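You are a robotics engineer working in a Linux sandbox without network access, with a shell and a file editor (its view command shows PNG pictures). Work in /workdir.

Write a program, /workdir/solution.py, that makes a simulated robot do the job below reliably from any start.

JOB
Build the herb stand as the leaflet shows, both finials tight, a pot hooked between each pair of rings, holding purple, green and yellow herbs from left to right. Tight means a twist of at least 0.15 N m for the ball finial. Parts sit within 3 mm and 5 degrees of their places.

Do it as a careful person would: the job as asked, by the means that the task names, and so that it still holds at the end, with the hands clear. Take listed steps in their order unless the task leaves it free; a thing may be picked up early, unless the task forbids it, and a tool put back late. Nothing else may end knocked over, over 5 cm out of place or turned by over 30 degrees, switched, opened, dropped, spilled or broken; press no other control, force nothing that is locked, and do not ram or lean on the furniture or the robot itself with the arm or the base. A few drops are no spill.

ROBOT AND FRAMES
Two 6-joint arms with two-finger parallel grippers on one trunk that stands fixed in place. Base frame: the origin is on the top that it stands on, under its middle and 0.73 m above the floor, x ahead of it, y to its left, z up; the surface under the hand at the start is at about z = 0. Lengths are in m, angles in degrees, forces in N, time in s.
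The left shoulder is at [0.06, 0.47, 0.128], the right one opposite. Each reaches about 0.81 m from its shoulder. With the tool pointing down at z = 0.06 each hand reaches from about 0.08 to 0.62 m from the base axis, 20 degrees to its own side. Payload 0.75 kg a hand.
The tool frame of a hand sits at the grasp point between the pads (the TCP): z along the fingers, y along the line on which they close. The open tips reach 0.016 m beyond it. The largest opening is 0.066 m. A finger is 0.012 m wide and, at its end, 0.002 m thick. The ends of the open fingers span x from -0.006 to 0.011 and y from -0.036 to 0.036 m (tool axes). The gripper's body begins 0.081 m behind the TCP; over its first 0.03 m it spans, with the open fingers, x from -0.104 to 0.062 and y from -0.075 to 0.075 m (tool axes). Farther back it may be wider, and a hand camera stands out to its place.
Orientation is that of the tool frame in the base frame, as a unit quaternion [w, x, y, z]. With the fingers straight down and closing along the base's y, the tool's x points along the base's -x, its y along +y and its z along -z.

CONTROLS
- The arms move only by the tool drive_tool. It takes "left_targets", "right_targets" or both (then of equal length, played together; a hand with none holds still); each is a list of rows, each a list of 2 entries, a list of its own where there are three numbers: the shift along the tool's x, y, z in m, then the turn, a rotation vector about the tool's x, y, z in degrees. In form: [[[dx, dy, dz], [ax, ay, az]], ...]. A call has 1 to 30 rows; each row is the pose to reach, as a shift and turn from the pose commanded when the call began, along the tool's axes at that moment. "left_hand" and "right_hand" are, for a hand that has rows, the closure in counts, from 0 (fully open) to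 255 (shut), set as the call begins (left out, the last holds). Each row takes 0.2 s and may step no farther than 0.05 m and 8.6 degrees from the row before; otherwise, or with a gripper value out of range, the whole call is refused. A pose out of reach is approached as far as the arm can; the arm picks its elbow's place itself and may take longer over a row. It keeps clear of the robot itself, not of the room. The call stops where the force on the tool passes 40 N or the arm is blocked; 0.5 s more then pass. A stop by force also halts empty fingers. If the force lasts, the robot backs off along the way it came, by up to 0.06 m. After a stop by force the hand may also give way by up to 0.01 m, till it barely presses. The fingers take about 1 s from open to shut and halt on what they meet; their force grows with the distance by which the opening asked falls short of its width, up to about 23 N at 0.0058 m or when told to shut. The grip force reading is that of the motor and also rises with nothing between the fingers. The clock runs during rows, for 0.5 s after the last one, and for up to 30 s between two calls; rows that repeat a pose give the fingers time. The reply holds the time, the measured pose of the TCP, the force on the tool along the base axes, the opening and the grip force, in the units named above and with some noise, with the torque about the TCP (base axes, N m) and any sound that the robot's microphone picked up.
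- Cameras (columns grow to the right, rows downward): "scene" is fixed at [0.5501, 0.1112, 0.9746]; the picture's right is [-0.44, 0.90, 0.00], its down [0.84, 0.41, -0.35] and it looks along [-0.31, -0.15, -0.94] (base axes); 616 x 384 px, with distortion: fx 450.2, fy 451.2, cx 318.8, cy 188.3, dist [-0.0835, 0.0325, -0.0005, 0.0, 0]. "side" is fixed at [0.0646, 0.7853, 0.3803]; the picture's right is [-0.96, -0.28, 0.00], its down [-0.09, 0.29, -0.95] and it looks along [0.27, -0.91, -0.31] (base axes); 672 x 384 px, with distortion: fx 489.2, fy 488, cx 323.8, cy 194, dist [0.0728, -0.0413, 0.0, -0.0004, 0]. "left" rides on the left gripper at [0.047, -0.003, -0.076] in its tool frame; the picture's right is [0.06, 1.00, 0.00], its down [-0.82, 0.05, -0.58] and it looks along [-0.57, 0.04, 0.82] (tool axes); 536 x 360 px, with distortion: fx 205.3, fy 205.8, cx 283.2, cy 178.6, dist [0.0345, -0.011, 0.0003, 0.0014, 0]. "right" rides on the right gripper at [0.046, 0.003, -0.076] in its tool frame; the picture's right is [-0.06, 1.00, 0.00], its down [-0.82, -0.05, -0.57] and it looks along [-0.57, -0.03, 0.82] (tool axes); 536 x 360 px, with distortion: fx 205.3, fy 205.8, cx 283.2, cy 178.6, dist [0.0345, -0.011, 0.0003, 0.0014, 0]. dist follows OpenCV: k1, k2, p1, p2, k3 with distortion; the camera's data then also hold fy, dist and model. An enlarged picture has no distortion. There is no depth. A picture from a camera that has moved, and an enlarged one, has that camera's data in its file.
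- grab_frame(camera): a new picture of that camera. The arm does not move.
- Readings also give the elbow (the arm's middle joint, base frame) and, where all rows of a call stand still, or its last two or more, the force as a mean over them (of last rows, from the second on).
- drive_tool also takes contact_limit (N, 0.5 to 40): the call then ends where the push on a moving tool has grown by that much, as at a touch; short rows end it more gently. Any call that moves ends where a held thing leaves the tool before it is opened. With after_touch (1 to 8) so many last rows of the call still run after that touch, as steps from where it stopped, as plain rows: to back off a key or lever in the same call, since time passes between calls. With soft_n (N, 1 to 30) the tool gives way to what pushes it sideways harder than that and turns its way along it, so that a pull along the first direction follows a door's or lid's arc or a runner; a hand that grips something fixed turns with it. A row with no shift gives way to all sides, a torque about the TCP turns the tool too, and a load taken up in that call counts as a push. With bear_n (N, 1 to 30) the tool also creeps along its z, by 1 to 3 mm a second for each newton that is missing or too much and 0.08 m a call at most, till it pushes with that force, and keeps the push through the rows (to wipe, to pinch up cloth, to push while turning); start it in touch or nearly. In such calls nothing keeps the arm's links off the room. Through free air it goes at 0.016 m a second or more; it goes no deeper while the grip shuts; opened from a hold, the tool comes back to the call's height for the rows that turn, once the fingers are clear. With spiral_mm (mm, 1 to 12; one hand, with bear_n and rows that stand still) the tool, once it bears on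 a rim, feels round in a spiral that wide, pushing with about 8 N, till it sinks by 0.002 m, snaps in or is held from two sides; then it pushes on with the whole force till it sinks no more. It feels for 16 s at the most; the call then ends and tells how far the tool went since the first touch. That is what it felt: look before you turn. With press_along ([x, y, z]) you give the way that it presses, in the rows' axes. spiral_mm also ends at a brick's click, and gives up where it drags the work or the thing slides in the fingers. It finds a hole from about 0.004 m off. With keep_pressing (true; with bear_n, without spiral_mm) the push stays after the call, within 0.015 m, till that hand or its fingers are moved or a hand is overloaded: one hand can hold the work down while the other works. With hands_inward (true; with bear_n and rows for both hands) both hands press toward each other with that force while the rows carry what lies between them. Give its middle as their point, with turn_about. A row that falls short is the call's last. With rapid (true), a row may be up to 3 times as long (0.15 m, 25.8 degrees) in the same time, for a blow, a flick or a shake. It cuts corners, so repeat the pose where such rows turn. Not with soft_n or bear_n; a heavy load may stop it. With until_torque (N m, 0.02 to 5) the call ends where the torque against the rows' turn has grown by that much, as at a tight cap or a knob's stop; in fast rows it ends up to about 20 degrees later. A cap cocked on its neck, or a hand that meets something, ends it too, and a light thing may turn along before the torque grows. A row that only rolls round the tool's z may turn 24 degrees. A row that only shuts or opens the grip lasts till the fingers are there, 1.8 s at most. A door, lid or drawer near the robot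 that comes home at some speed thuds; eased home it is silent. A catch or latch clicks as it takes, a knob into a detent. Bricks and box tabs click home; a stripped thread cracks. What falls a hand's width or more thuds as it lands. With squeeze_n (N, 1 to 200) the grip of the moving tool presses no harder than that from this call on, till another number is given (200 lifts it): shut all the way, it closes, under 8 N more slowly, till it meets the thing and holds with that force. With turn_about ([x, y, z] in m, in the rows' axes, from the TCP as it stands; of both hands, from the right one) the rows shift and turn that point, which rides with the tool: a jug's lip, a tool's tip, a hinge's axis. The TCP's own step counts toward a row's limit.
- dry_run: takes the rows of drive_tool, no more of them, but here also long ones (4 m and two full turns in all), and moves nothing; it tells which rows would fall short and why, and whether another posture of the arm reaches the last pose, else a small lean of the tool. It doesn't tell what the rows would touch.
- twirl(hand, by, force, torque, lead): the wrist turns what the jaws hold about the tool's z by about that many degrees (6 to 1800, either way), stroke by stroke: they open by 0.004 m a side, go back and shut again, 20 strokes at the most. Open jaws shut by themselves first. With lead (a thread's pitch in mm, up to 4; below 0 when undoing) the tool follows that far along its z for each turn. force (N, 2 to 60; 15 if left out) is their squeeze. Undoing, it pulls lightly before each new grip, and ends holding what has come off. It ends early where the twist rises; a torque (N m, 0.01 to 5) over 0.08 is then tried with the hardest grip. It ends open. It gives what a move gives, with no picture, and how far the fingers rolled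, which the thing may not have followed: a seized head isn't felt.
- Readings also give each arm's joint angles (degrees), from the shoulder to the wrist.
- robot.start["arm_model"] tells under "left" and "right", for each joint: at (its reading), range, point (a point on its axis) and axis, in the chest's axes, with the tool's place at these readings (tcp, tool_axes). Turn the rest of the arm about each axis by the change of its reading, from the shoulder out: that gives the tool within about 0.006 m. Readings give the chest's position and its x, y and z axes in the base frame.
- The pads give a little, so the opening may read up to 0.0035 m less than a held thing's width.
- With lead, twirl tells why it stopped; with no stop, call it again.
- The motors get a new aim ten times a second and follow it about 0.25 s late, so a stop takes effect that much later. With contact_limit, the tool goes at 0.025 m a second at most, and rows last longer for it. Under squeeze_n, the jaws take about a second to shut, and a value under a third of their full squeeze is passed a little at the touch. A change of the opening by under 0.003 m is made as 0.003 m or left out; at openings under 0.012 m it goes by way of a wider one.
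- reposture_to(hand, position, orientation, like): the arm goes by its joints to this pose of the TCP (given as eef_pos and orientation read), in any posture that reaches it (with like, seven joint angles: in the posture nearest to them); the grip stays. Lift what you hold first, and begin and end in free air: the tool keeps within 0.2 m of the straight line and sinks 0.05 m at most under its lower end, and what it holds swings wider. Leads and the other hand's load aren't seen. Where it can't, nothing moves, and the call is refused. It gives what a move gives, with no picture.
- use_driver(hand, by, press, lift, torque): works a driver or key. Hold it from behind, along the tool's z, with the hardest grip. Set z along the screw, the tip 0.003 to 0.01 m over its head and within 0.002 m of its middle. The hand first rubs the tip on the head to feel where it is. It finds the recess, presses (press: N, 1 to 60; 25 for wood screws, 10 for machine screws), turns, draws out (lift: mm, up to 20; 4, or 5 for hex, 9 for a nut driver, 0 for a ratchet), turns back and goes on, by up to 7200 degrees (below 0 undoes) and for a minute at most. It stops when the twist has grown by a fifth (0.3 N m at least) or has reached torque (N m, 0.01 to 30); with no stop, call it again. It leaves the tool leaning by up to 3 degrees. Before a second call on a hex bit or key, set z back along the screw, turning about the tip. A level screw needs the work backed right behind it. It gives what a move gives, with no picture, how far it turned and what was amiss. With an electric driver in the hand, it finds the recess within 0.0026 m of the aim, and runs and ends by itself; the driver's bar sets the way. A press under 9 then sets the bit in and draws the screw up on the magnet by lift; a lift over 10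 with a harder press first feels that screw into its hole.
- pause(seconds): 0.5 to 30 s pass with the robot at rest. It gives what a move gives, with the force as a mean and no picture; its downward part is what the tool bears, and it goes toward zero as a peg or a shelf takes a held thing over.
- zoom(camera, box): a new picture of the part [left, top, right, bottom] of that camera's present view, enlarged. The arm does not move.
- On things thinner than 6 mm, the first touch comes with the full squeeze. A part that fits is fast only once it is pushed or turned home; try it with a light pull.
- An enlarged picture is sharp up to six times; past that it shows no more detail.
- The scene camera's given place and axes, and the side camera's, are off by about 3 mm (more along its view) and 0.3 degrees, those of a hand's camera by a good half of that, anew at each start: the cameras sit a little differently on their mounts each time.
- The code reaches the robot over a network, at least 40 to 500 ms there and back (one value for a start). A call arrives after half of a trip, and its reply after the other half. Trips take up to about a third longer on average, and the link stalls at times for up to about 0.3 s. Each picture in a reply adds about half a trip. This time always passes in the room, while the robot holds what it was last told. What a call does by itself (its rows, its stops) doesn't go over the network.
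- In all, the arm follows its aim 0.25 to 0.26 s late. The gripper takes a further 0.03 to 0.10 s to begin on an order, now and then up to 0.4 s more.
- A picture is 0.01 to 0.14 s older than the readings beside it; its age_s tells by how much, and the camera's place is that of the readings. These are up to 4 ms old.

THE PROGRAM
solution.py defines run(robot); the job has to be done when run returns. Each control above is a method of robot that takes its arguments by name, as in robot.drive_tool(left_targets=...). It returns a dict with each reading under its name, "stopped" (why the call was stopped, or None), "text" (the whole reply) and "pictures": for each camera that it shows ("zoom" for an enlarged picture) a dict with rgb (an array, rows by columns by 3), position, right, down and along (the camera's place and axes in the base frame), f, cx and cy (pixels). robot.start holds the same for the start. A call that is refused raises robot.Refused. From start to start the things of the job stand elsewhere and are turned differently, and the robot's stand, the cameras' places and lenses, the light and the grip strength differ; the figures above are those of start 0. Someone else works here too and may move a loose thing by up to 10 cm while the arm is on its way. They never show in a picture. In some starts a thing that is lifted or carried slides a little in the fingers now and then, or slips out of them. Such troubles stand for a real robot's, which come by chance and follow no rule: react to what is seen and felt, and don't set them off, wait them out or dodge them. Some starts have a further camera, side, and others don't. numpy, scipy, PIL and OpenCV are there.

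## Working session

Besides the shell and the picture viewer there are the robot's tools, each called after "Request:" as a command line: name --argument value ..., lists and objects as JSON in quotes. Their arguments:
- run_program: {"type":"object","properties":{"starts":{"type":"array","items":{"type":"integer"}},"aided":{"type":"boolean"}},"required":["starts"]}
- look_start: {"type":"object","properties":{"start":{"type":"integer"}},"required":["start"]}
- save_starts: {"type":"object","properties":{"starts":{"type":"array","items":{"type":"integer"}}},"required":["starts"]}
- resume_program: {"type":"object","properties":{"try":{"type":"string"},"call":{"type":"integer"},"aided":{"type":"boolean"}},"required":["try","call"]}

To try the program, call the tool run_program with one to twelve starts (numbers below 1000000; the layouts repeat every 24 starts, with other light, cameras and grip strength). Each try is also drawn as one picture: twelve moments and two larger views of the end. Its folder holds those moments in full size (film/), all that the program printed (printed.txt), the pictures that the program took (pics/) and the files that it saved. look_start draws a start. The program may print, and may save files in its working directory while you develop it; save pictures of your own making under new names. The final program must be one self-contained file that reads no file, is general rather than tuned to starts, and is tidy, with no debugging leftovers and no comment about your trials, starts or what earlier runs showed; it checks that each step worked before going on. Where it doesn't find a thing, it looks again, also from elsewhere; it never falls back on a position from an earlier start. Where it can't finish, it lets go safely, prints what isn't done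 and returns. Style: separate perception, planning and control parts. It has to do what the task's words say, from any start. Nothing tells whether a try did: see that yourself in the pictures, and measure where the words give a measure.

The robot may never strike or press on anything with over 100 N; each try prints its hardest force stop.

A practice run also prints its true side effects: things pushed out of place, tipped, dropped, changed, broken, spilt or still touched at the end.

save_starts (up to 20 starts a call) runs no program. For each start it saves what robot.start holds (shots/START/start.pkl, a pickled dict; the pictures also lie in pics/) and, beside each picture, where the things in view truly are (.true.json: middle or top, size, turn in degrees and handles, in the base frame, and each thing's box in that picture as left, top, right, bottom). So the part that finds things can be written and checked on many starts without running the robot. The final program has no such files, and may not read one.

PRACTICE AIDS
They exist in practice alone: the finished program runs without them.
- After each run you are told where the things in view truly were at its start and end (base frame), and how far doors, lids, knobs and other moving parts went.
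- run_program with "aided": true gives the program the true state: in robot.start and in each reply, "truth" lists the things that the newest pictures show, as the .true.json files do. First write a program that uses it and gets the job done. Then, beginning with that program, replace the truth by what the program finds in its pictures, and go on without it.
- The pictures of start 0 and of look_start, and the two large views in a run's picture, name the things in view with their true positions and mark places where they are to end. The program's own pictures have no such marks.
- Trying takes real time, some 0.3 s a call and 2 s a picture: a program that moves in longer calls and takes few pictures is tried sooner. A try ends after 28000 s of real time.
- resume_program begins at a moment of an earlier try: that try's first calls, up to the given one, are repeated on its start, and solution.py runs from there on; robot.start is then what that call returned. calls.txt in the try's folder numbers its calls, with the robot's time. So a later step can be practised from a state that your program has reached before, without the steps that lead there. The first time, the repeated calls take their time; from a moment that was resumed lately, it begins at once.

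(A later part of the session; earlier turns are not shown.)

```bash
cd /workdir && cat src/f_eyes.py
```

```text
def hue_maps(view, bodies):
    """How well each pixel goes with each hue, leaving out what known things cover."""
    columns, rows = view.size.astype(int)
    grid = np.stack(np.meshgrid(np.arange(1, columns, 3), np.arange(1, rows, 3)), -1)
    depth, tone = cast(view.camera.world[:3, 3], view.ray(grid).reshape(-1, 3), bodies)
    tone, coarse = tone.reshape(grid.shape[:2]), view.sample(grid)
    paper = coarse[tone == WHITE] if np.sum(tone == WHITE) > 60 else coarse.reshape(-1, 3)
    paper = paper[paper.min(1) >= np.percentile(paper.min(1), 50 if np.sum(tone == WHITE) > 60 else 90)]
    colour = (view.smooth + 4) / (np.median(paper, 0) + 4).astype(np.float32)
    r, g, b = np.moveaxis(np.log(colour), -1, 0)
    light = colour.max(-1)

    def above(value, low, high):
        return np.clip((value - low) / (high - low), 0, 1)

    maps = {"purple": above(b - g, 0.15, 0.35), "yellow": above(g - b, 0.6, 0.8) * above(g - r, -0.3, -0.2) * above(light, 0.4, 0.6),
            "green": above(g - r, 0.0, 0.15) * above(g - b, 0.15, 0.35), "dark": above(light, 0.6, 0.42),
            "brown": above(r - g, 0.15, 0.25) * above(light, 0.25, 0.35) * above(light, 1.0, 0.85), "brass": above(r - b, 0.5, 0.8),
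            "grey": above(np.abs(r - b), 0.3, 0.2) * above(light, 0.85, 0.55) * above(light, 0.1, 0.2)}
    grain = 2 * int(np.clip(0.004 * view.f[0] / np.median(np.append(depth[np.isfinite(depth)], 1)) + 0.5, 1, 20)) + 1
    uneven = cv2.morphologyEx(g, cv2.MORPH_GRADIENT, cv2.getStructuringElement(cv2.MORPH_ELLIPSE, (grain, grain)))
    maps["shiny"] = above(np.abs(r - b), 0.3, 0.2) * above(light, 0.22, 0.4) * above(uneven, 0.08, 0.2)
    maps["leaf"] = np.maximum.reduce([maps["purple"], maps["yellow"], maps["green"]])
    maps["leaf"] = np.maximum(cv2.dilate(maps["leaf"], np.ones((2, 2), np.uint8)), 0.4 * maps["dark"])
    bare = np.isin(tone, (WHITE, PINE, BROWN)).astype(np.uint8)
    bare = cv2.resize(bare, None, fx=3, fy=3, interpolation=cv2.INTER_NEAREST)
    bare = np.pad(bare, ((0, 2), (0, 2)), "edge")[:rows, :columns]
    return {hue: (image * bare).astype(np.float32) for hue, image in maps.items()}


def stencil(view, kind, hues, placed):
    """Masks of a kind's hues and of a halo round them, and where its middle lies in them."""
    pixels, depth = view.project(apply(placed, np.vstack([kind.shape.points, kind.shape.middle])))
    halo = max(2, int(round(0.005 * view.f[0] / depth[-1])))
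    corner = np.round(pixels[-1] - pixels.min(0)).astype(int) + halo + 1
    pixels = pixels - pixels[-1] + corner
    label = np.zeros(np.ceil(pixels.max(0)[::-1]).astype(int) + halo + 2, np.uint8)
    first = np.cumsum([0] + [len(s.points) for s in kind.shape.solids])
    for k in np.argsort([-depth[a:b].mean() for a, b in zip(first, first[1:])]):
        hull = cv2.convexHull(np.round(pixels[first[k]:first[k + 1]] * 8).astype(np.int32))
        cv2.fillConvexPoly(label, hull, int(kind.shape.tones[k]) + 1, shift=3)
    masks = {hue: np.isin(label, [t + 1 for t, h in hues.items() if h == hue]) for hue in set(hues.values())}
    inner = np.logical_or.reduce(list(masks.values()))
    ring = (cv2.dilate(inner.astype(np.uint8), np.ones((2 * halo + 1,) * 2, np.uint8)) > 0) & ~inner
    return masks, ring, corner


def sweep(view, kind, look, maps, world, near, radius):
    """Poses, best first, at which a kind's silhouette covers its hues and is ringed by others; those at one spot share a rank."""
    eye, found, (hues, rests) = view.camera.world[:3, 3], [], look
    tile, pad = int(min(view.f[0] * 0.16, view.size[0] / 2)), int(view.size.max())
    maps = {hue: np.pad(maps[hue], (pad, pad + tile)) for hue in set(hues.values())}
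    any_hue = np.maximum.reduce(list(maps.values()))

    def land(pixel, rest):
        ray, height = view.ray(pixel), apply(rest, kind.shape.middle)[2]
        spot = eye + ray * (height - eye[2]) / min(ray[2], -1e-3)
        return eye + ray * (height + world.floor(spot, kind) - eye[2]) / min(ray[2], -1e-3)

    def put(rest, yaw, spot):
        turned = pose(rotation=turn(Z, yaw)) @ rest
        return shifted(turned, spot - apply(turned, kind.shape.middle))

    for left, top in itertools.product(range(0, int(view.size[0]), tile), range(0, int(view.size[1]), tile)):
        if any_hue[pad + top:pad + top + tile, pad + left:pad + left + tile].sum() < 8:
            continue
        for rest, headings in ((kind.rests[k], kind.headings[k]) for k in rests):
            spot = land((left + tile / 2, top + tile / 2), rest)
            away = np.linalg.norm(spot - eye)
            if np.linalg.norm((spot - near)[:2]) > radius + 0.15 * away or spot[2] > eye[2] - 0.2 * away or away < 0.1:
                continue
            for yaw in headings:
                masks, ring, corner = stencil(view, kind, hues, put(rest, yaw, spot))
                if max(ring.shape) > pad or not ring.any():
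                    continue
                x, y = pad + left - corner[0], pad + top - corner[1]
                window = np.s_[y:y + tile + ring.shape[0] - 1, x:x + tile + ring.shape[1] - 1]
                total = sum(mask.sum() for mask in masks.values())
                score = sum(cv2.matchTemplate(maps[hue][window], np.float32(mask / total), cv2.TM_CCORR) for hue, mask in masks.items())
                score = score - 0.8 * cv2.matchTemplate(any_hue[window], np.float32(ring / ring.sum()), cv2.TM_CCORR)
                for _ in range(4):
                    _, best, _, at = cv2.minMaxLoc(score)
                    cv2.circle(score, at, min(ring.shape) // 2, 0, -1)
                    if best > 0.2:
                        found.append((best, rest, yaw, (left + at[0], top + at[1])))
    kept, ranks = [], itertools.count()
    for _, rest, yaw, pixel in sorted(found, key=lambda f: -f[0])[:600]:
        spot = land(pixel, rest)
        rivals = [k for k in kept if np.linalg.norm((k[2] - spot)[:2]) < 0.03]
        if world.on_table(spot) and np.linalg.norm((spot - near)[:2]) < radius and len(rivals) < 4:
            if not any(k[3] is rest and abs(wrap(k[4] - yaw)) < 25 for k in rivals):
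                kept.append((rivals[0][0] if rivals else next(ranks), put(rest, yaw, spot), spot, rest, yaw))
    return [k[:2] for k in kept]


def guess(view, kind, maps, world, near, radius, most=None):
    """Likely poses of a kind, taken in turn from each of its looks."""
    ranked = [entry for look in kind.looks for entry in sweep(view, kind, look, maps, world, near, radius)[:most]]
    return [placed for _, placed in sorted(ranked, key=lambda entry: entry[0])]


def tumbles(view, maps, world, near):
    """Every way in which a fallen pot may lie on the shiny patch near a point."""
    pixel, depth = view.project(near)
    grid, eye = np.stack(np.meshgrid(*map(np.arange, view.size)), -1), view.camera.world[:3, 3]
    for _ in range(4):
        weight = maps["shiny"] * (np.linalg.norm(grid - pixel, axis=-1) < 0.04 * view.f[0] / depth)
        pixel = (np.sum(grid * weight[..., None], (0, 1)) + pixel) / (weight.sum() + 1)
    floor, ray = world.floor(near, POTS), view.ray(pixel)
    spot = eye + ray * (floor + 0.025 - eye[2]) / min(ray[2], -1e-3)
    turned = [pose(Z * floor, turn(Z, yaw)) @ rest for rest in POTS.rests[1:] for yaw in range(0, 360, 15)]
    return [shifted(t, (spot - apply(t, POT.centres[0])) * [1, 1, 0]) for t in turned]


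def best_fit(view, kind, guesses, bodies):
    """Fits a kind from each guessed pose; gives the best part and how well it fits, from 0 to 1. In doubt, a rail lies flat."""
    best, best_merit, matched, expected = None, -np.inf, 0, 1
    for placed in guesses:
        part = Part(kind, placed)
        part.doubt_on_floor(4, 3 if kind in RAILS else 12, rocking=2)
        fit = Fit([view], bodies + [part], [part], [part]).search(draws=600).refine((5, 3, 2))
        merit = fit.merit(part) * (1.12 if kind is SQUARE_RAILS and part.upright else 1)
        if fit.expected.get(part, 0) >= 15 and merit > best_merit:
            best, best_merit, matched, expected = part, merit, fit.matched[part], fit.expected[part]
    unhidden = 0 if best is None else len(Outline(view, [b for b in bodies if b.shape is TABLE] + [best], [best]).points)
    return best, matched / max(expected, 0.7 * unhidden)


def recognise(view, kind, guesses, world):
    """The part that fits a view best, from guessed poses and then from the poses that look like the best of them."""
    part, share = best_fit(view, kind, guesses, world.bodies())
    if part is None or share < 0.25:
        return part, share
    others = [part.local @ likeness for likeness in kind.likenesses]
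    if kind in RAILS or (kind in (POSTS, PLATES) and not part.upright):
        others = [world.lay(kind, other, view.camera.world[:3, 3]) for other in others or [part.local]]
    return best_fit(view, kind, [part.local] + others, world.bodies()) if others else (part, share)


def has_hues(view, maps, part):
    """Whether most of a part's silhouette shows the hues of its kind."""
    pixels = view.project(apply(part.world, part.kind.skin))[0]
    return np.max([view.sample(pixels, maps[hue]) for hues, _ in part.kind.looks for hue in hues.values()], axis=0).mean() > 0.55


def bloom(view, maps, part):
    """The shares of purple and of yellow in a herb's foliage."""
    pixels = view.project(apply(part.world, lathe([(8, 90), (14, 80), (14, 70), (4, 96)]) * MM))[0]
    return {hue: float(view.sample(pixels, maps[hue]).mean()) for hue in ("purple", "yellow")}


def has_rings(view, maps, rail):
    """Whether brass shows on a rail's bar at most of the places where the round rail has its rings."""
    bands = np.array([lathe([(4.5, d) for d in np.arange(-4, 4.1, 0.5)], 1, (0, s * y, 0), 8) for s in BOTH for y in RINGS]) * MM
    brass = view.sample(view.project(apply(rail.world, bands))[0], maps["brass"])
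    return np.sum(np.percentile(brass, 95, axis=1) > 0.5) >= 4


def lettered_side_up(view, plate):
    """The pose of a plate that lies flat, with its top toward the edge to which the lettering is nearer."""
    def brightness(placed):
        face = [(3 * np.sign(placed[2, 0]), y, z) for y in np.arange(-32, 32, 0.5) for z in range(21, 30, 2)]
        return view.sample(view.project(apply(placed, np.array(face) * MM))[0]).mean()

    return max((plate.world, plate.world @ pose(2 * PLATE.middle, turn(X, 180))), key=brightness)


class Eyes:
    """Takes pictures and keeps the world's model in step with them."""

    SURE = 0.6

    def __init__(self, robot, world):
        self.robot, self.world, self.whole = robot, world, {}
        self.disproved, self.agreement = [], 0.0
        for name, picture in robot.start["pictures"].items():
            camera = world.limbs[name].camera if name in HANDS else Node(camera_pose(picture), spread(3.5, 0.35))
            self.whole[name] = View(picture, camera)

    def shoot(self, camera, around=None):
        """A new view from a camera, enlarged round some points if they are given."""
        whole = self.whole[camera]
        if around is None:
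            picture = self.robot.grab_frame(camera=camera)["pictures"][camera]
        else:
            pixels = np.clip(whole.project(around)[0], 0, whole.size)
            size = whole.size * np.clip(np.max((np.ptp(pixels, axis=0) + 14) / whole.size), 1 / 6, 0.9)
            corner = np.clip((pixels.min(0) + pixels.max(0) - size) / 2, 0, whole.size - size)
            picture = self.robot.zoom(camera=camera, box=np.round(np.r_[corner, corner + size]).astype(int).tolist())["pictures"]["zoom"]
        if camera in HANDS:
            self.world.limbs[camera].note_camera(camera_pose(picture))
        return View(picture, whole.camera)

    def faces(self, camera, point):
        """Whether a point lies well within a camera's picture."""
        pixel, depth = self.whole[camera].project(point)
        return depth > 0.03 and self.whole[camera].inside(pixel, 8)

    def find_mounts(self):
        """Finds where each hand's camera really sits, from the fingers in its first picture."""
        for hand, limb in self.world.limbs.items():
            fit = Fit([self.whole[hand]], list(limb.fingers.values()), [limb.camera]).search().refine()
            if fit.share() < 0.5:
                fit.undo()

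    def find_board(self, camera):
        """Looks for the foot on its board, and makes the board the anchor."""
        world, view = self.world, self.shoot(camera)
        bodies = world.bodies()
        mover = world.limbs[camera].hand if camera in HANDS else view.camera
        best, best_share = None, self.SURE
        for placed in guess(view, FOOT_KIND, hue_maps(view, bodies), world, X * 0.3, 0.3, 4):
            board = Node(pose(placed[:3, 3] * [1, 1, 0], turn(Z, wrap(heading(placed[:3, 0]), 180))), spread((9, 9, 0), (0, 0, 3)), shape=BOARD)
            foot = Node(np.eye(4), spread((2, 2, 0), (0, 0, 0.5)), board, FOOT)
            fit = Fit([view], bodies + [board, foot], [board, mover], [board, foot]).search().search(0.3).refine()
            if fit.share() > best_share:
                best, best_share = (board, foot, mover.local), fit.share()
            mover.local = fit.start[1]
        if best:
            world.anchor(*best[:2])
            if camera not in HANDS:
                mover.local, mover.cov = best[2], spread(1.0, 0.08)
        return best is not None

    def find_leaflet(self, views):
        world, best, best_merit = self.world, None, 20
        for x, y in itertools.product((0.24, 0.28), np.arange(-0.15, 0.16, 0.05)):
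            leaflet = Node(world.board.world @ pose((x, y, 0)), spread((15, 25, 0), (0, 0.5, 3)), shape=LEAFLET)
            fit = Fit(views, world.bodies() + [leaflet], [leaflet], [leaflet]).search(draws=600).refine((5, 3, 2))
            if fit.merit(leaflet) > best_merit:
                best, best_merit = leaflet, fit.merit(leaflet)
        world.leaflet = best
        return best is not None

    def orient(self, views, mover):
        """Moves a hand or a fixed camera till the board and the foot lie right in its views."""
        world = self.world
        marks, start, rng = [world.board, world.foot], mover.local, np.random.default_rng(0)
        best, best_matched, best_share = start, 0, 0.0
        for attempt in range(10):
            mover.local = start
            fit = Fit(views, world.bodies(), [mover], marks)
            mover.local = nudge(start, rng.multivariate_normal(np.zeros(6), mover.cov) * min(attempt, 1.5))
            fit.search(1.0 if attempt < 3 else 2.0).refine((6, 4, 3))
            if sum(fit.matched.values()) > best_matched:
                best, best_matched, best_share = mover.local, sum(fit.matched.values()), fit.share()
            if best_share > 0.72 or sum(fit.expected.values()) < 30:
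                break
        found = best_share > 0.45 and best_matched >= 25
        mover.local = best if found else start
        return found

    def look(self, hands, focus=(), close_ups=()):
        """Looks with the hands' cameras, and enlarged round points with any camera.

        Corrects the hands, the cameras and the parts in focus, and gives the parts that were seen.
        The share of their outlines that was found is kept as the agreement.
        """
        world = self.world
        limbs = [world.limbs[hand] for hand in hands]
        views = [self.shoot(hand) for hand in hands] + [self.shoot(camera, points) for camera, points in close_ups]
        cameras = list({self.whole[camera].camera for camera, _ in close_ups if camera not in HANDS})
        before = {node: node.local for node in [limb.hand for limb in limbs] + list(focus)}
        for limb, view in zip(limbs, views):
            self.orient([view], limb.hand)
        seen = []
        for part in focus:
            if self.follow(views, part):
                seen.append(part)
            elif part.grasp is not None and self.find_in_hand(views, part):
                seen.append(part)
                before[part] = part.local
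        free = [limb.hand for limb in limbs] + seen
        world.foot.cov = spread((0.3, 0.3, 0), (0, 0, 0.05))
        fit = Fit(views, world.bodies(), free + cameras + [world.foot], [world.board, world.foot] + seen)
        fit.start[:len(free)] = [before[node] for node in free]
        fit.refine((4, 3, 2))
        self.agreement = fit.share(seen)
        for limb in limbs:
            limb.learn(limb.hand.local, fit.cov_of(limb.hand))
        for part in seen:
            part.cov = fit.cov_of(part)
        for camera in cameras:
            camera.cov = fit.cov_of(camera) + spread(0.1, 0.005)
        return seen

    def follow(self, views, part):
        """Fits a part near where it is thought to be; leaves it as it was if it isn't there."""
        start = part.local
        for width in (1.0, 2.5):
            fit = Fit(views, self.world.bodies(), [part], [part]).search(width).refine((6, 4, 3))
            if fit.share() > self.SURE and fit.matched[part] >= 12:
                return True
            part.local = start
        return False

    def find_in_hand(self, views, part):
        """Fits a held part that may have slipped; leaves it as it was if no pose fits."""
        start, fitted = part.local, []
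        for local in [start, *part.slips()]:
            part.local = local
            part.doubt_in_hand(3)
            fit = Fit(views, self.world.bodies(), [part], [part]).search(draws=500).refine((6, 4, 3))
            if fit.matched.get(part, 0) >= 12:
                fitted.append((fit.merit(part) - 2 * apart(start, part.local)[1] / 20, fit.share(), part.local))
        _, share, local = max(fitted, key=lambda entry: entry[0], default=(0, 0, start))
        part.local = local if share > 0.5 else start
        part.doubt_in_hand(2)
        return share > 0.5

    def reconsider(self, camera, part):
        """Compares a part, in an enlarged picture, with the poses that look like its own, and takes the best."""
        view = self.shoot(camera, part.corners(0.03))
        best, _ = best_fit(view, part.kind, [part.world @ likeness for likeness in part.kind.likenesses], self.world.bodies([part]))
        if best is not None and apart(best.world, part.world)[1] > 10:
            part.put(best.world)

    def presence(self, camera, part):
        """The share of a part's outline that an enlarged picture shows where it should be; None if it is hidden."""
        view = self.shoot(camera, part.corners())
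        fit = Fit([view], self.world.bodies([part]) + [part], [part], [part]).search(draws=300).refine((5, 3, 2))
        fit.undo()
        return fit.share() if fit.expected.get(part, 0) >= 30 else None

    def follow_foot(self, camera):
        """Finds the foot anew if it has been pushed over the board."""
        world, foot = self.world, self.world.foot
        view = self.shoot(camera, apply(foot.world, FOOT.points * 1.3))
        foot.cov = spread((4, 4, 0), (0, 0, 1.5))
        fit = Fit([view], world.bodies(), [foot, view.camera], [world.board, foot]).search().refine()
        found = foot.local
        fit.undo()
        distance, angle = apart(foot.local, found)
        if fit.share([foot]) > self.SURE and (distance > 0.002 or angle > 0.7):
            foot.local = found

    def doubted(self, camera, part):
        """Whether this camera has reported such a part there before, and a closer look did not bear it out."""
        return any(old.spotter == camera and old.kind is part.kind and np.linalg.norm(old.middle - part.middle) < 0.008
                   for old in self.disproved)

    def spot(self, camera, view, kind, count, near, radius):
        """Finds up to so many more parts of a kind in a view, each checked in an enlarged picture."""
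        world, tries = self.world, count + 4 + len(kind.looks)

        guesses = guess(view, kind, hue_maps(view, world.bodies()), world, near, radius)
        while guesses and count and tries:
            middle, tries = apply(guesses[0], kind.shape.middle), tries - 1
            here = [np.linalg.norm((apply(g, kind.shape.middle) - middle)[:2]) < 0.025 for g in guesses]
            rivals, guesses = list(itertools.compress(guesses, here))[:2], [g for g, h in zip(guesses, here) if not h]
            points = apply(rivals[0], kind.shape.points)
            close = self.shoot(camera, np.concatenate([points, middle + np.kron([[1], [-1]], np.eye(3)) * 0.05]))
            maps = hue_maps(close, world.bodies())
            rivals += guess(close, kind, maps, world, middle, 0.02 if kind in RAILS else 0.035, 3)
            part, share = recognise(close, kind, rivals, world)
            if kind is POTS and share < self.SURE:
                part, share = best_fit(close, kind, tumbles(close, maps, world, middle), world.bodies())
            if share < self.SURE or not has_hues(close, maps, part) or self.doubted(camera, part):
                continue
            if clearance(apply(part.world, kind.skin)[None], 0.0, world.things([world.table]))[0] < -0.0045:
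                continue
            if kind in RAILS and has_rings(close, maps, part) != (kind is ROUND_RAILS):
                continue
            if kind is PLATES:
                part.put(lettered_side_up(close, part))
            part.spotter, part.bloom = camera, bloom(close, maps, part) if kind is HERBS else None
            world.parts.append(part)
            count -= 1
            guesses = [g for g in guesses if clearance(apply(g, kind.shape.middle)[None], 0.0, [part]) > 0.012]
```

```bash
cd /workdir && cat src/d_world.py src/i_job.py
```

```text
class Node:
    """A pose to be estimated: a hand, a camera or a thing, perhaps riding on another."""

    margin = 0.0

    def __init__(self, local, cov=None, parent=None, shape=None):
        self.local, self.cov, self.parent, self.shape = local.copy(), cov, parent, shape

    @property
    def world(self):
        return self.local if self.parent is None else self.parent.world @ self.local

    def put(self, world):
        self.local = world if self.parent is None else inverse(self.parent.world) @ world

    def chain(self):
        return [self] + (self.parent.chain() if self.parent else [])

    def doubt(self, frame, shift_mm, turn_deg):
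        """Sets the uncertainty, given along and about the axes of some frame in the world."""
        t = inverse(self.world) @ frame
        carry = np.block([[t[:3, :3], np.cross(t[:3, 3], t[:3, :3].T).T], [np.zeros((3, 3)), t[:3, :3]]])
        self.cov = carry @ spread(shift_mm, turn_deg) @ carry.T


class Part(Node):
    """A part of the kit. It rides on a hand while it is held, and on the foot once it is fitted."""

    def __init__(self, kind, local):
        super().__init__(local, shape=kind.shape)
        self.kind, self.tight, self.unseen = kind, False, False
        self.colour = self.bloom = self.grasp = self.spotter = None

    @property
    def name(self):
        return f"{self.colour} {self.kind.name}" if self.colour else self.kind.name

    @property
    def middle(self):
        return apply(self.world, self.shape.middle)

    @property
    def upright(self):
        return self.world[2, 2] > 0.9

    def corners(self, margin=0.012):
        """The corners of a box round the part, in the world."""
        half = (self.shape.high - self.shape.low) / 2 + margin
        return apply(self.world, self.shape.middle + half * box(0, 0, 1, 1, -1, 1))

    def ride_on(self, parent):
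        world, self.parent = self.world, parent
        self.put(world)

    def doubt_in_hand(self, scale=1.0):
        """Uncertainty of a held thing: it may have slid and turned between the pads."""
        loose = 0.7 if self.kind in (POSTS, PLATES, *RAILS) else 2.0
        self.doubt(self.parent.world @ pose(self.grasp.point), np.array([1.5, 0.5 * loose, 1.5]) * scale, np.array([loose, 3, loose]) * scale)
        if self.kind is ROUND_RAILS:
            self.cov[4, 4] += (3 * DEG * scale) ** 2
        if self.kind is POTS:
            self.cov[5, 5] += (2 * DEG * scale) ** 2
        if self.kind.round:
            self.cov[5] = self.cov[:, 5] = 0

    def slips(self):
        """Poses in the hand to which a held thing may have slid and swung, or for which it may have been mistaken."""
        pads, down = pose(self.grasp.point), -self.parent.world[2, :3] * [1, 0, 1]
        for slide, swing in itertools.product(np.arange(0, 0.06, 0.01), leans(60, 20)):
            local = pads @ pose(rotation=turn(Y, swing)) @ shifted(inverse(self.grasp.tool @ pads), down * slide)
            if box_distance(apply(inverse(local), self.grasp.point), self.shape.low, self.shape.high) < 0.006:
                yield local
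        yield from (self.local @ likeness for likeness in self.kind.likenesses)

    def doubt_on_floor(self, shift_mm, turn_deg, rocking=1.0):
        """Uncertainty of a thing at rest: it may have slid and turned, but hardly risen or tipped."""
        self.doubt(pose(self.middle), (shift_mm, shift_mm, 0.3 * rocking), (0.3 * rocking, 0.3 * rocking, turn_deg))
        if self.kind is ROUND_RAILS:
            self.cov[4, 4] += (6 * DEG) ** 2
        if self.kind.round:
            self.cov[5] = self.cov[:, 5] = 0


def camera_pose(picture):
    u, _, vt = np.linalg.svd(np.column_stack([picture["right"], picture["down"], picture["along"]]))
    return pose(picture["position"], u @ vt)


def tool_pose(reply, hand):
    w, x, y, z = reply[f"{hand}_orientation"]
    return pose(reply[f"{hand}_eef_pos"], Rotation.from_quat([x, y, z, w]).as_matrix())


class Limb:
    """Where an arm truly is. Its readings are corrected by errors that are learnt from its camera.

    The errors are an offset for each joint, a shift of the base, a shift of the tool, and a
    small rest that holds only near the posture in which it was seen.
    """

    PRIOR = np.concatenate([[1.2, 0.6, 0.6, 3.0, 1.8, 2.2], np.array([7, 7, 2, 1, 1, 1]) * MM,
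                            np.full(3, 0.8 * MM), np.full(3, 0.16 * DEG)])

    def __init__(self, name, start):
        self.name = name
        self.kin = Kinematics(start["arm_model"][name], start["chest position"])
        self.error, self.cov = np.zeros(18), np.diag(self.PRIOR ** 2)
        self.read = tool_pose(start, name)
        self.given_mount = inverse(self.read) @ camera_pose(start["pictures"][name])
        self.mount_count = 1
        self.hand = Node(self.read, shape=PALM)
        self.camera = Node(self.given_mount, spread((1.1, 1.1, 2.5), 0.15), self.hand)
        self.fingers = {s: Node(np.eye(4), parent=self.hand, shape=FINGERS[s]) for s in BOTH}
        self.links = [Node(np.eye(4), shape=UPPER_ARM), Node(np.eye(4), shape=FOREARM)]
        for body in self.bodies:
            body.margin = 0.025
        self.held = None
        self.note(self.read, start[f"{name}_finger_gap"])

    @property
    def bodies(self):
        return [self.hand, *self.fingers.values(), *self.links]

    def note(self, read, gap=None):
        """Takes in new readings."""
        distance, angle = apart(self.read, read)
        fade = np.ones(18)
        fade[12:] = math.exp(-distance / 0.25 - angle / 50)
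        self.error, self.cov = self.error * fade, self.cov * np.outer(fade, fade) + np.diag((1 - fade ** 2) * self.PRIOR ** 2)
        self.read, self.q = read, self.kin.solve(read)
        if gap is not None:
            self.gap = gap
        self._refresh()

    def note_camera(self, given):
        """Takes in the place that a picture gives for the camera, which is finer and newer than the readings."""
        if self.mount_count < 25:
            self.mount_count += 1
            self.given_mount = nudge(self.given_mount, twist_to(self.given_mount, inverse(self.read) @ given) / self.mount_count)
        self.note(given @ inverse(self.given_mount))

    def _offset(self, error):
        return nudge(pose(error[9:12]), error[12:])

    def true_pose(self, q, error=None):
        """The true tool pose for joint readings (one set or many)."""
        error = self.error if error is None else error
        return pose(error[6:9]) @ self.kin.forward(q + error[:6]) @ self._offset(error)

    def joints_for(self, tool):
        """The joint readings at which the tool truly has this pose (one or many)."""
        return self.kin.solve(pose(-self.error[6:9]) @ tool @ inverse(self._offset(self.error))) - self.error[:6]

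    def elbow_and_wrist(self, q):
        elbow, wrist, _ = self.kin.links(q + self.error[:6])
        return elbow + self.error[6:9], wrist + self.error[6:9]

    def _refresh(self):
        self.hand.local = self.true_pose(self.q)
        steps = np.diag(self.PRIOR * 1e-3)
        self.gain = np.array([twist_to(self.hand.local, self.true_pose(self.q, self.error + s)) / s.sum() for s in steps]).T
        self.hand.cov = self.gain @ self.cov @ self.gain.T + spread(0.15, 0.03)
        for s, finger in self.fingers.items():
            finger.local = pose(Y * s * self.gap / 2)
        joints = [self.kin.shoulder + self.error[6:9], *self.elbow_and_wrist(self.q)]
        across = unit(np.cross(Z, joints[2] - joints[0]))
        for link, a, b in zip(self.links, joints, joints[1:]):
            link.local = pose(a, np.column_stack([np.cross(across, unit(b - a)), across, unit(b - a)]))

    def learn(self, seen, cov):
        """Takes in the hand's pose as fitted to a picture, with the covariance that is left."""
        self._refresh()
        weight = self.cov @ self.gain.T @ np.linalg.inv(self.hand.cov)
        self.error = self.error + weight @ twist_to(self.hand.local, seen)
        self.cov = self.cov - weight @ (self.hand.cov - cov) @ weight.T
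        self.error[12:] += twist_to(self.true_pose(self.q), seen)
        self._refresh()


def cast(origin, rays, bodies):
    """Distance to, and tone of, the first thing that each ray meets."""
    best = np.full(len(rays), np.inf)
    tone = np.full(len(rays), PALE)
    for body in bodies:
        back = inverse(body.world)
        o, d = apply(back, origin), rays @ back[:3, :3].T
        shape = body.shape
        to = shape.centres - o
        along = d @ to.T
        near = (np.sum(to * to, 1) - along ** 2 < shape.radii ** 2) & (along > -shape.radii)
        for k in np.flatnonzero(near.any(0)):
            which = np.flatnonzero(near[:, k])
            planes = shape.solids[k].planes
            slope = d[which] @ planes[:, :3].T
            slope[np.abs(slope) < 1e-12] = 1e-12
            t = -(planes[:, :3] @ o + planes[:, 3]) / slope
            enter = np.where(slope < 0, t, -np.inf).max(1)
            leave = np.where(slope > 0, t, np.inf).min(1)
            hit = (enter < leave) & (enter > 0) & (enter < best[which])
            best[which[hit]] = enter[hit]
            tone[which[hit]] = shape.solids[k].tone
    return best, tone


class World:
    """What is known to stand where. The work board, once found, anchors all other places."""

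    def __init__(self, start):
        self.limbs = {hand: Limb(hand, start) for hand in HANDS}
        self.plinths, self.table = Node(np.eye(4), shape=PLINTHS), Node(pose(X * 0.3), shape=TABLE)
        self.walls = Node(np.eye(4), parent=self.table, shape=WALLS)
        self.board = self.foot = self.leaflet = None
        self.parts = []

    def anchor(self, board, foot):
        self.board, self.foot, self.table.local = board, foot, pose(board.world[:3, 3])

    def on_table(self, point):
        at = apply(inverse(self.table.world), point)[:2]
        return np.all(at > TABLE.low[:2]) and np.all(at < TABLE.high[:2])

    def things(self, but=()):
        """The table and all that is on it, or in a hand."""
        known = [self.table, self.plinths, self.board, self.foot, self.leaflet] + self.parts
        return [b for b in known if b is not None and b not in but]

    def bodies(self, but=()):
        return self.things(but) + [b for limb in self.limbs.values() for b in limb.bodies]

    def of_kind(self, kind):
        return [p for p in self.parts if p.kind is kind]

    def loose(self):
        return [p for p in self.parts if p.parent is None]

    def floor(self, point, kind):
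        """The height of what a thing of this kind rests on at that place."""
        if self.board is None:
            return BOARD_TOP * MM
        for body, top in ((self.foot, FOOT_TOP), (self.board, BOARD_TOP)):
            x, y, _ = at = apply(inverse(body.world), point)
            slab = body.shape.solids[0]
            if np.all(at[:2] > slab.low[:2] - 0.008) and np.all(at[:2] < slab.high[:2] + 0.008):
                on_bearers = kind in RAILS and -0.172 < x < -0.078 and abs(y) < 0.1
                return (BEARER_TOP - 1.5 if on_bearers else top) * MM
        return 0.0

    def lay(self, kind, placed, eye):
        """The pose in which a long thing lies on what is under it, and which looks from the eye much like a given one."""
        shape, middle = kind.shape, apply(placed, kind.shape.middle)
        along = unit(placed[:3, np.argmax(shape.high - shape.low)] * [1, 1, 0])
        points = np.concatenate([np.linspace(a, b, 2 + int(np.linalg.norm(b - a) / 0.002)) for a, b in apply(placed, shape.edge_ends)])
        sky, ground = middle + Z * 50, np.inf
        below = [self.table, self.board, self.foot] + [part for part in self.loose() if part.kind in RAILS]
        for side in (X, -X, Y, -Y):
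            rays = unit(points + 0.003 * side - sky)
            ground = np.minimum(ground, np.maximum(sky[2] + cast(sky, rays, below)[0] * rays[:, 2], 0))
        levers = np.c_[np.ones(len(points)), (points - middle) @ along]
        lift, pitch = linprog([1, 0], -levers, points[:, 2] - ground, bounds=[(None, None), (-0.4, 0.4)]).x
        lifted = middle + (eye - middle) * lift / (eye - middle)[2]
        return pose(lifted, turn(np.cross(along, Z), pitch / DEG)) @ pose(-middle) @ placed

# ======================================================================================
# The job: finding the parts
# ======================================================================================

KIT = {ROUND_RAILS: 1, SQUARE_RAILS: 1, POTS: 3, HERBS: 3, POSTS: 2, PLATES: 1, FINIALS: 2}
HOLDERS = [(POSTS, (HOLDER_X, s * HOLDER_Y, BOARD_TOP)) for s in BOTH] + [(PLATES, (PLATE_HOLDER_X, 0, BOARD_TOP))]
COLOURS = ("purple", "green", "yellow")


class Scout:
    """Moves the arms out of the way or to good viewpoints, and has the eyes find what is missing."""

    def __init__(self, world, eyes, arms):
        self.world, self.eyes, self.arms = world, eyes, arms
        self.not_found = {}

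    def park(self, hand):
        arm, goal = self.arms[hand], pose((0.34, SIDE[hand] * 0.45, 0.3), pointing_down())
        if apart(arm.pose, goal)[0] > 0.04:
            arm.travel(goal, None if arm.limb.held else WIDEST)

    def park_both(self):
        """Parks the hands; one may have to wait till the other is out of its way."""
        with contextlib.suppress(NoWay):
            self.park("left")
        self.park("right")
        self.park("left")

    def watch(self, hand, points, but=()):
        """Brings a free hand to where it has a good view of some points; tells whether it got there."""
        for tool in self.arms[hand].planner.vantages(hand, points, but)[:5]:
            with contextlib.suppress(NoWay):
                self.arms[hand].travel(tool, WIDEST)
                return True
        return False

    def viewpoints(self):
        """Yields camera after camera: the fixed ones with the arms parked, then the hands' from over the table."""
        self.park_both()
        yield from (camera for camera in ("scene", "side", "scene") if camera in self.eyes.whole)
        for hand in HANDS:
            for x, y in ((0.24, 0.3), (0.36, 0.3), (0.33, 0.14), (0.2, 0.1)):
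                with contextlib.suppress(NoWay):
                    self.arms[hand].travel(pose((x, SIDE[hand] * y, 0.28), pointing_down(0, 15)))
                    if self.world.board is not None:
                        self.eyes.look([hand])
                    yield hand
            self.park(hand)

    def survey(self):
        world, eyes = self.world, self.eyes
        eyes.find_mounts()
        camera = next((camera for camera in self.viewpoints() if eyes.find_board(camera)), None)
        if camera is None:
            raise Trouble("the foot of the stand is not to be seen")
        eyes.find_leaflet([eyes.shoot(camera)])
        for hand in HANDS:
            for at, yaw in (((-0.08, 0.14, 0.23), 0), ((-0.03, 0.2, 0.24), -90)):
                with contextlib.suppress(NoWay):
                    self.arms[hand].travel(world.board.world @ pose(np.multiply(at, [1, SIDE[hand], 1]), pointing_down(SIDE[hand] * yaw)))
                    eyes.look([hand])
                    self.check_holders(hand)
            self.park(hand)
        self.search()

    def missing(self):
        return {kind: count - len(self.world.of_kind(kind)) for kind, count in KIT.items() if len(self.world.of_kind(kind)) < count}

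    def check_holders(self, camera):
        """Looks whether missing parts stand in the board's holders."""
        world, eyes = self.world, self.eyes
        for kind, home in HOLDERS:
            part = Part(kind, world.board.world @ pose(np.array(home) * MM))
            part.spotter = camera
            known = any(np.linalg.norm(other.middle - part.middle) < 0.02 for other in world.of_kind(kind))
            if kind in self.missing() and not known and eyes.faces(camera, part.middle) and not eyes.doubted(camera, part):
                part.doubt_on_floor(0.6, 1.5)
                if (eyes.presence(camera, part) or 0) > 0.7:
                    world.parts.append(part)

    def search(self):
        """Looks for the parts of the kit whose places aren't known."""
        world = self.world
        for round_, camera in enumerate(self.viewpoints()):
            view = self.eyes.shoot(camera)
            if camera == "side":
                self.eyes.orient([view], view.camera)
            self.check_holders(camera)
            for kind, count in self.missing().items():
                likely = kind in RAILS and round_ == 0
                near = apply(world.board.world, (-0.125 if likely else 0, 0, 0))
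                self.eyes.spot(camera, view, kind, count, near, 0.15 if likely else 0.7)
            if not self.missing():
                break
        else:
            self.eyes.disproved.clear()
        self.not_found = self.missing()
        self.park_both()
        herbs = [herb for herb in world.of_kind(HERBS) if herb.colour is None]
        left = [colour for colour in COLOURS if colour not in [herb.colour for herb in world.of_kind(HERBS)]]
        names = max(itertools.permutations(left, len(herbs)), key=lambda order: sum(h.bloom.get(c, 0.1) for h, c in zip(herbs, order)))
        for herb, colour in zip(herbs, names):
            herb.colour = colour

    def review(self, seat):
        """With the arms parked, checks that the foot and the loose parts are still where they were, and looks for those that aren't.

        A post or plate that stands, and a part that is at its seat, show too little from above to be judged.
        """
        self.park_both()
        self.eyes.follow_foot("scene")
        for part in self.world.loose():
            if not seat.near(part) and not (part.kind in (POSTS, PLATES) and part.upright):
                part.doubt_on_floor(2, 1 if part.kind in RAILS else 4, 2)
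                share = self.eyes.presence("scene", part)
                if share is not None and share < 0.45:
                    self.world.parts.remove(part)
        if self.missing() and (seat.kind in self.missing() or self.missing() != self.not_found):
            self.search()

    def confirm(self, part):
        """Has the nearer hand take a close look at a part."""
        hand = "left" if part.middle[1] > 0 else "right"
        if self.watch(hand, part.corners(), [part]):
            part.doubt_on_floor(2.5, 1 if part.kind in RAILS else 4, 2)
            if part not in self.eyes.look([hand], [part], [(hand, part.corners())]):
                raise Lost(part, "is not where it seemed to be")
            self.park(hand)
```

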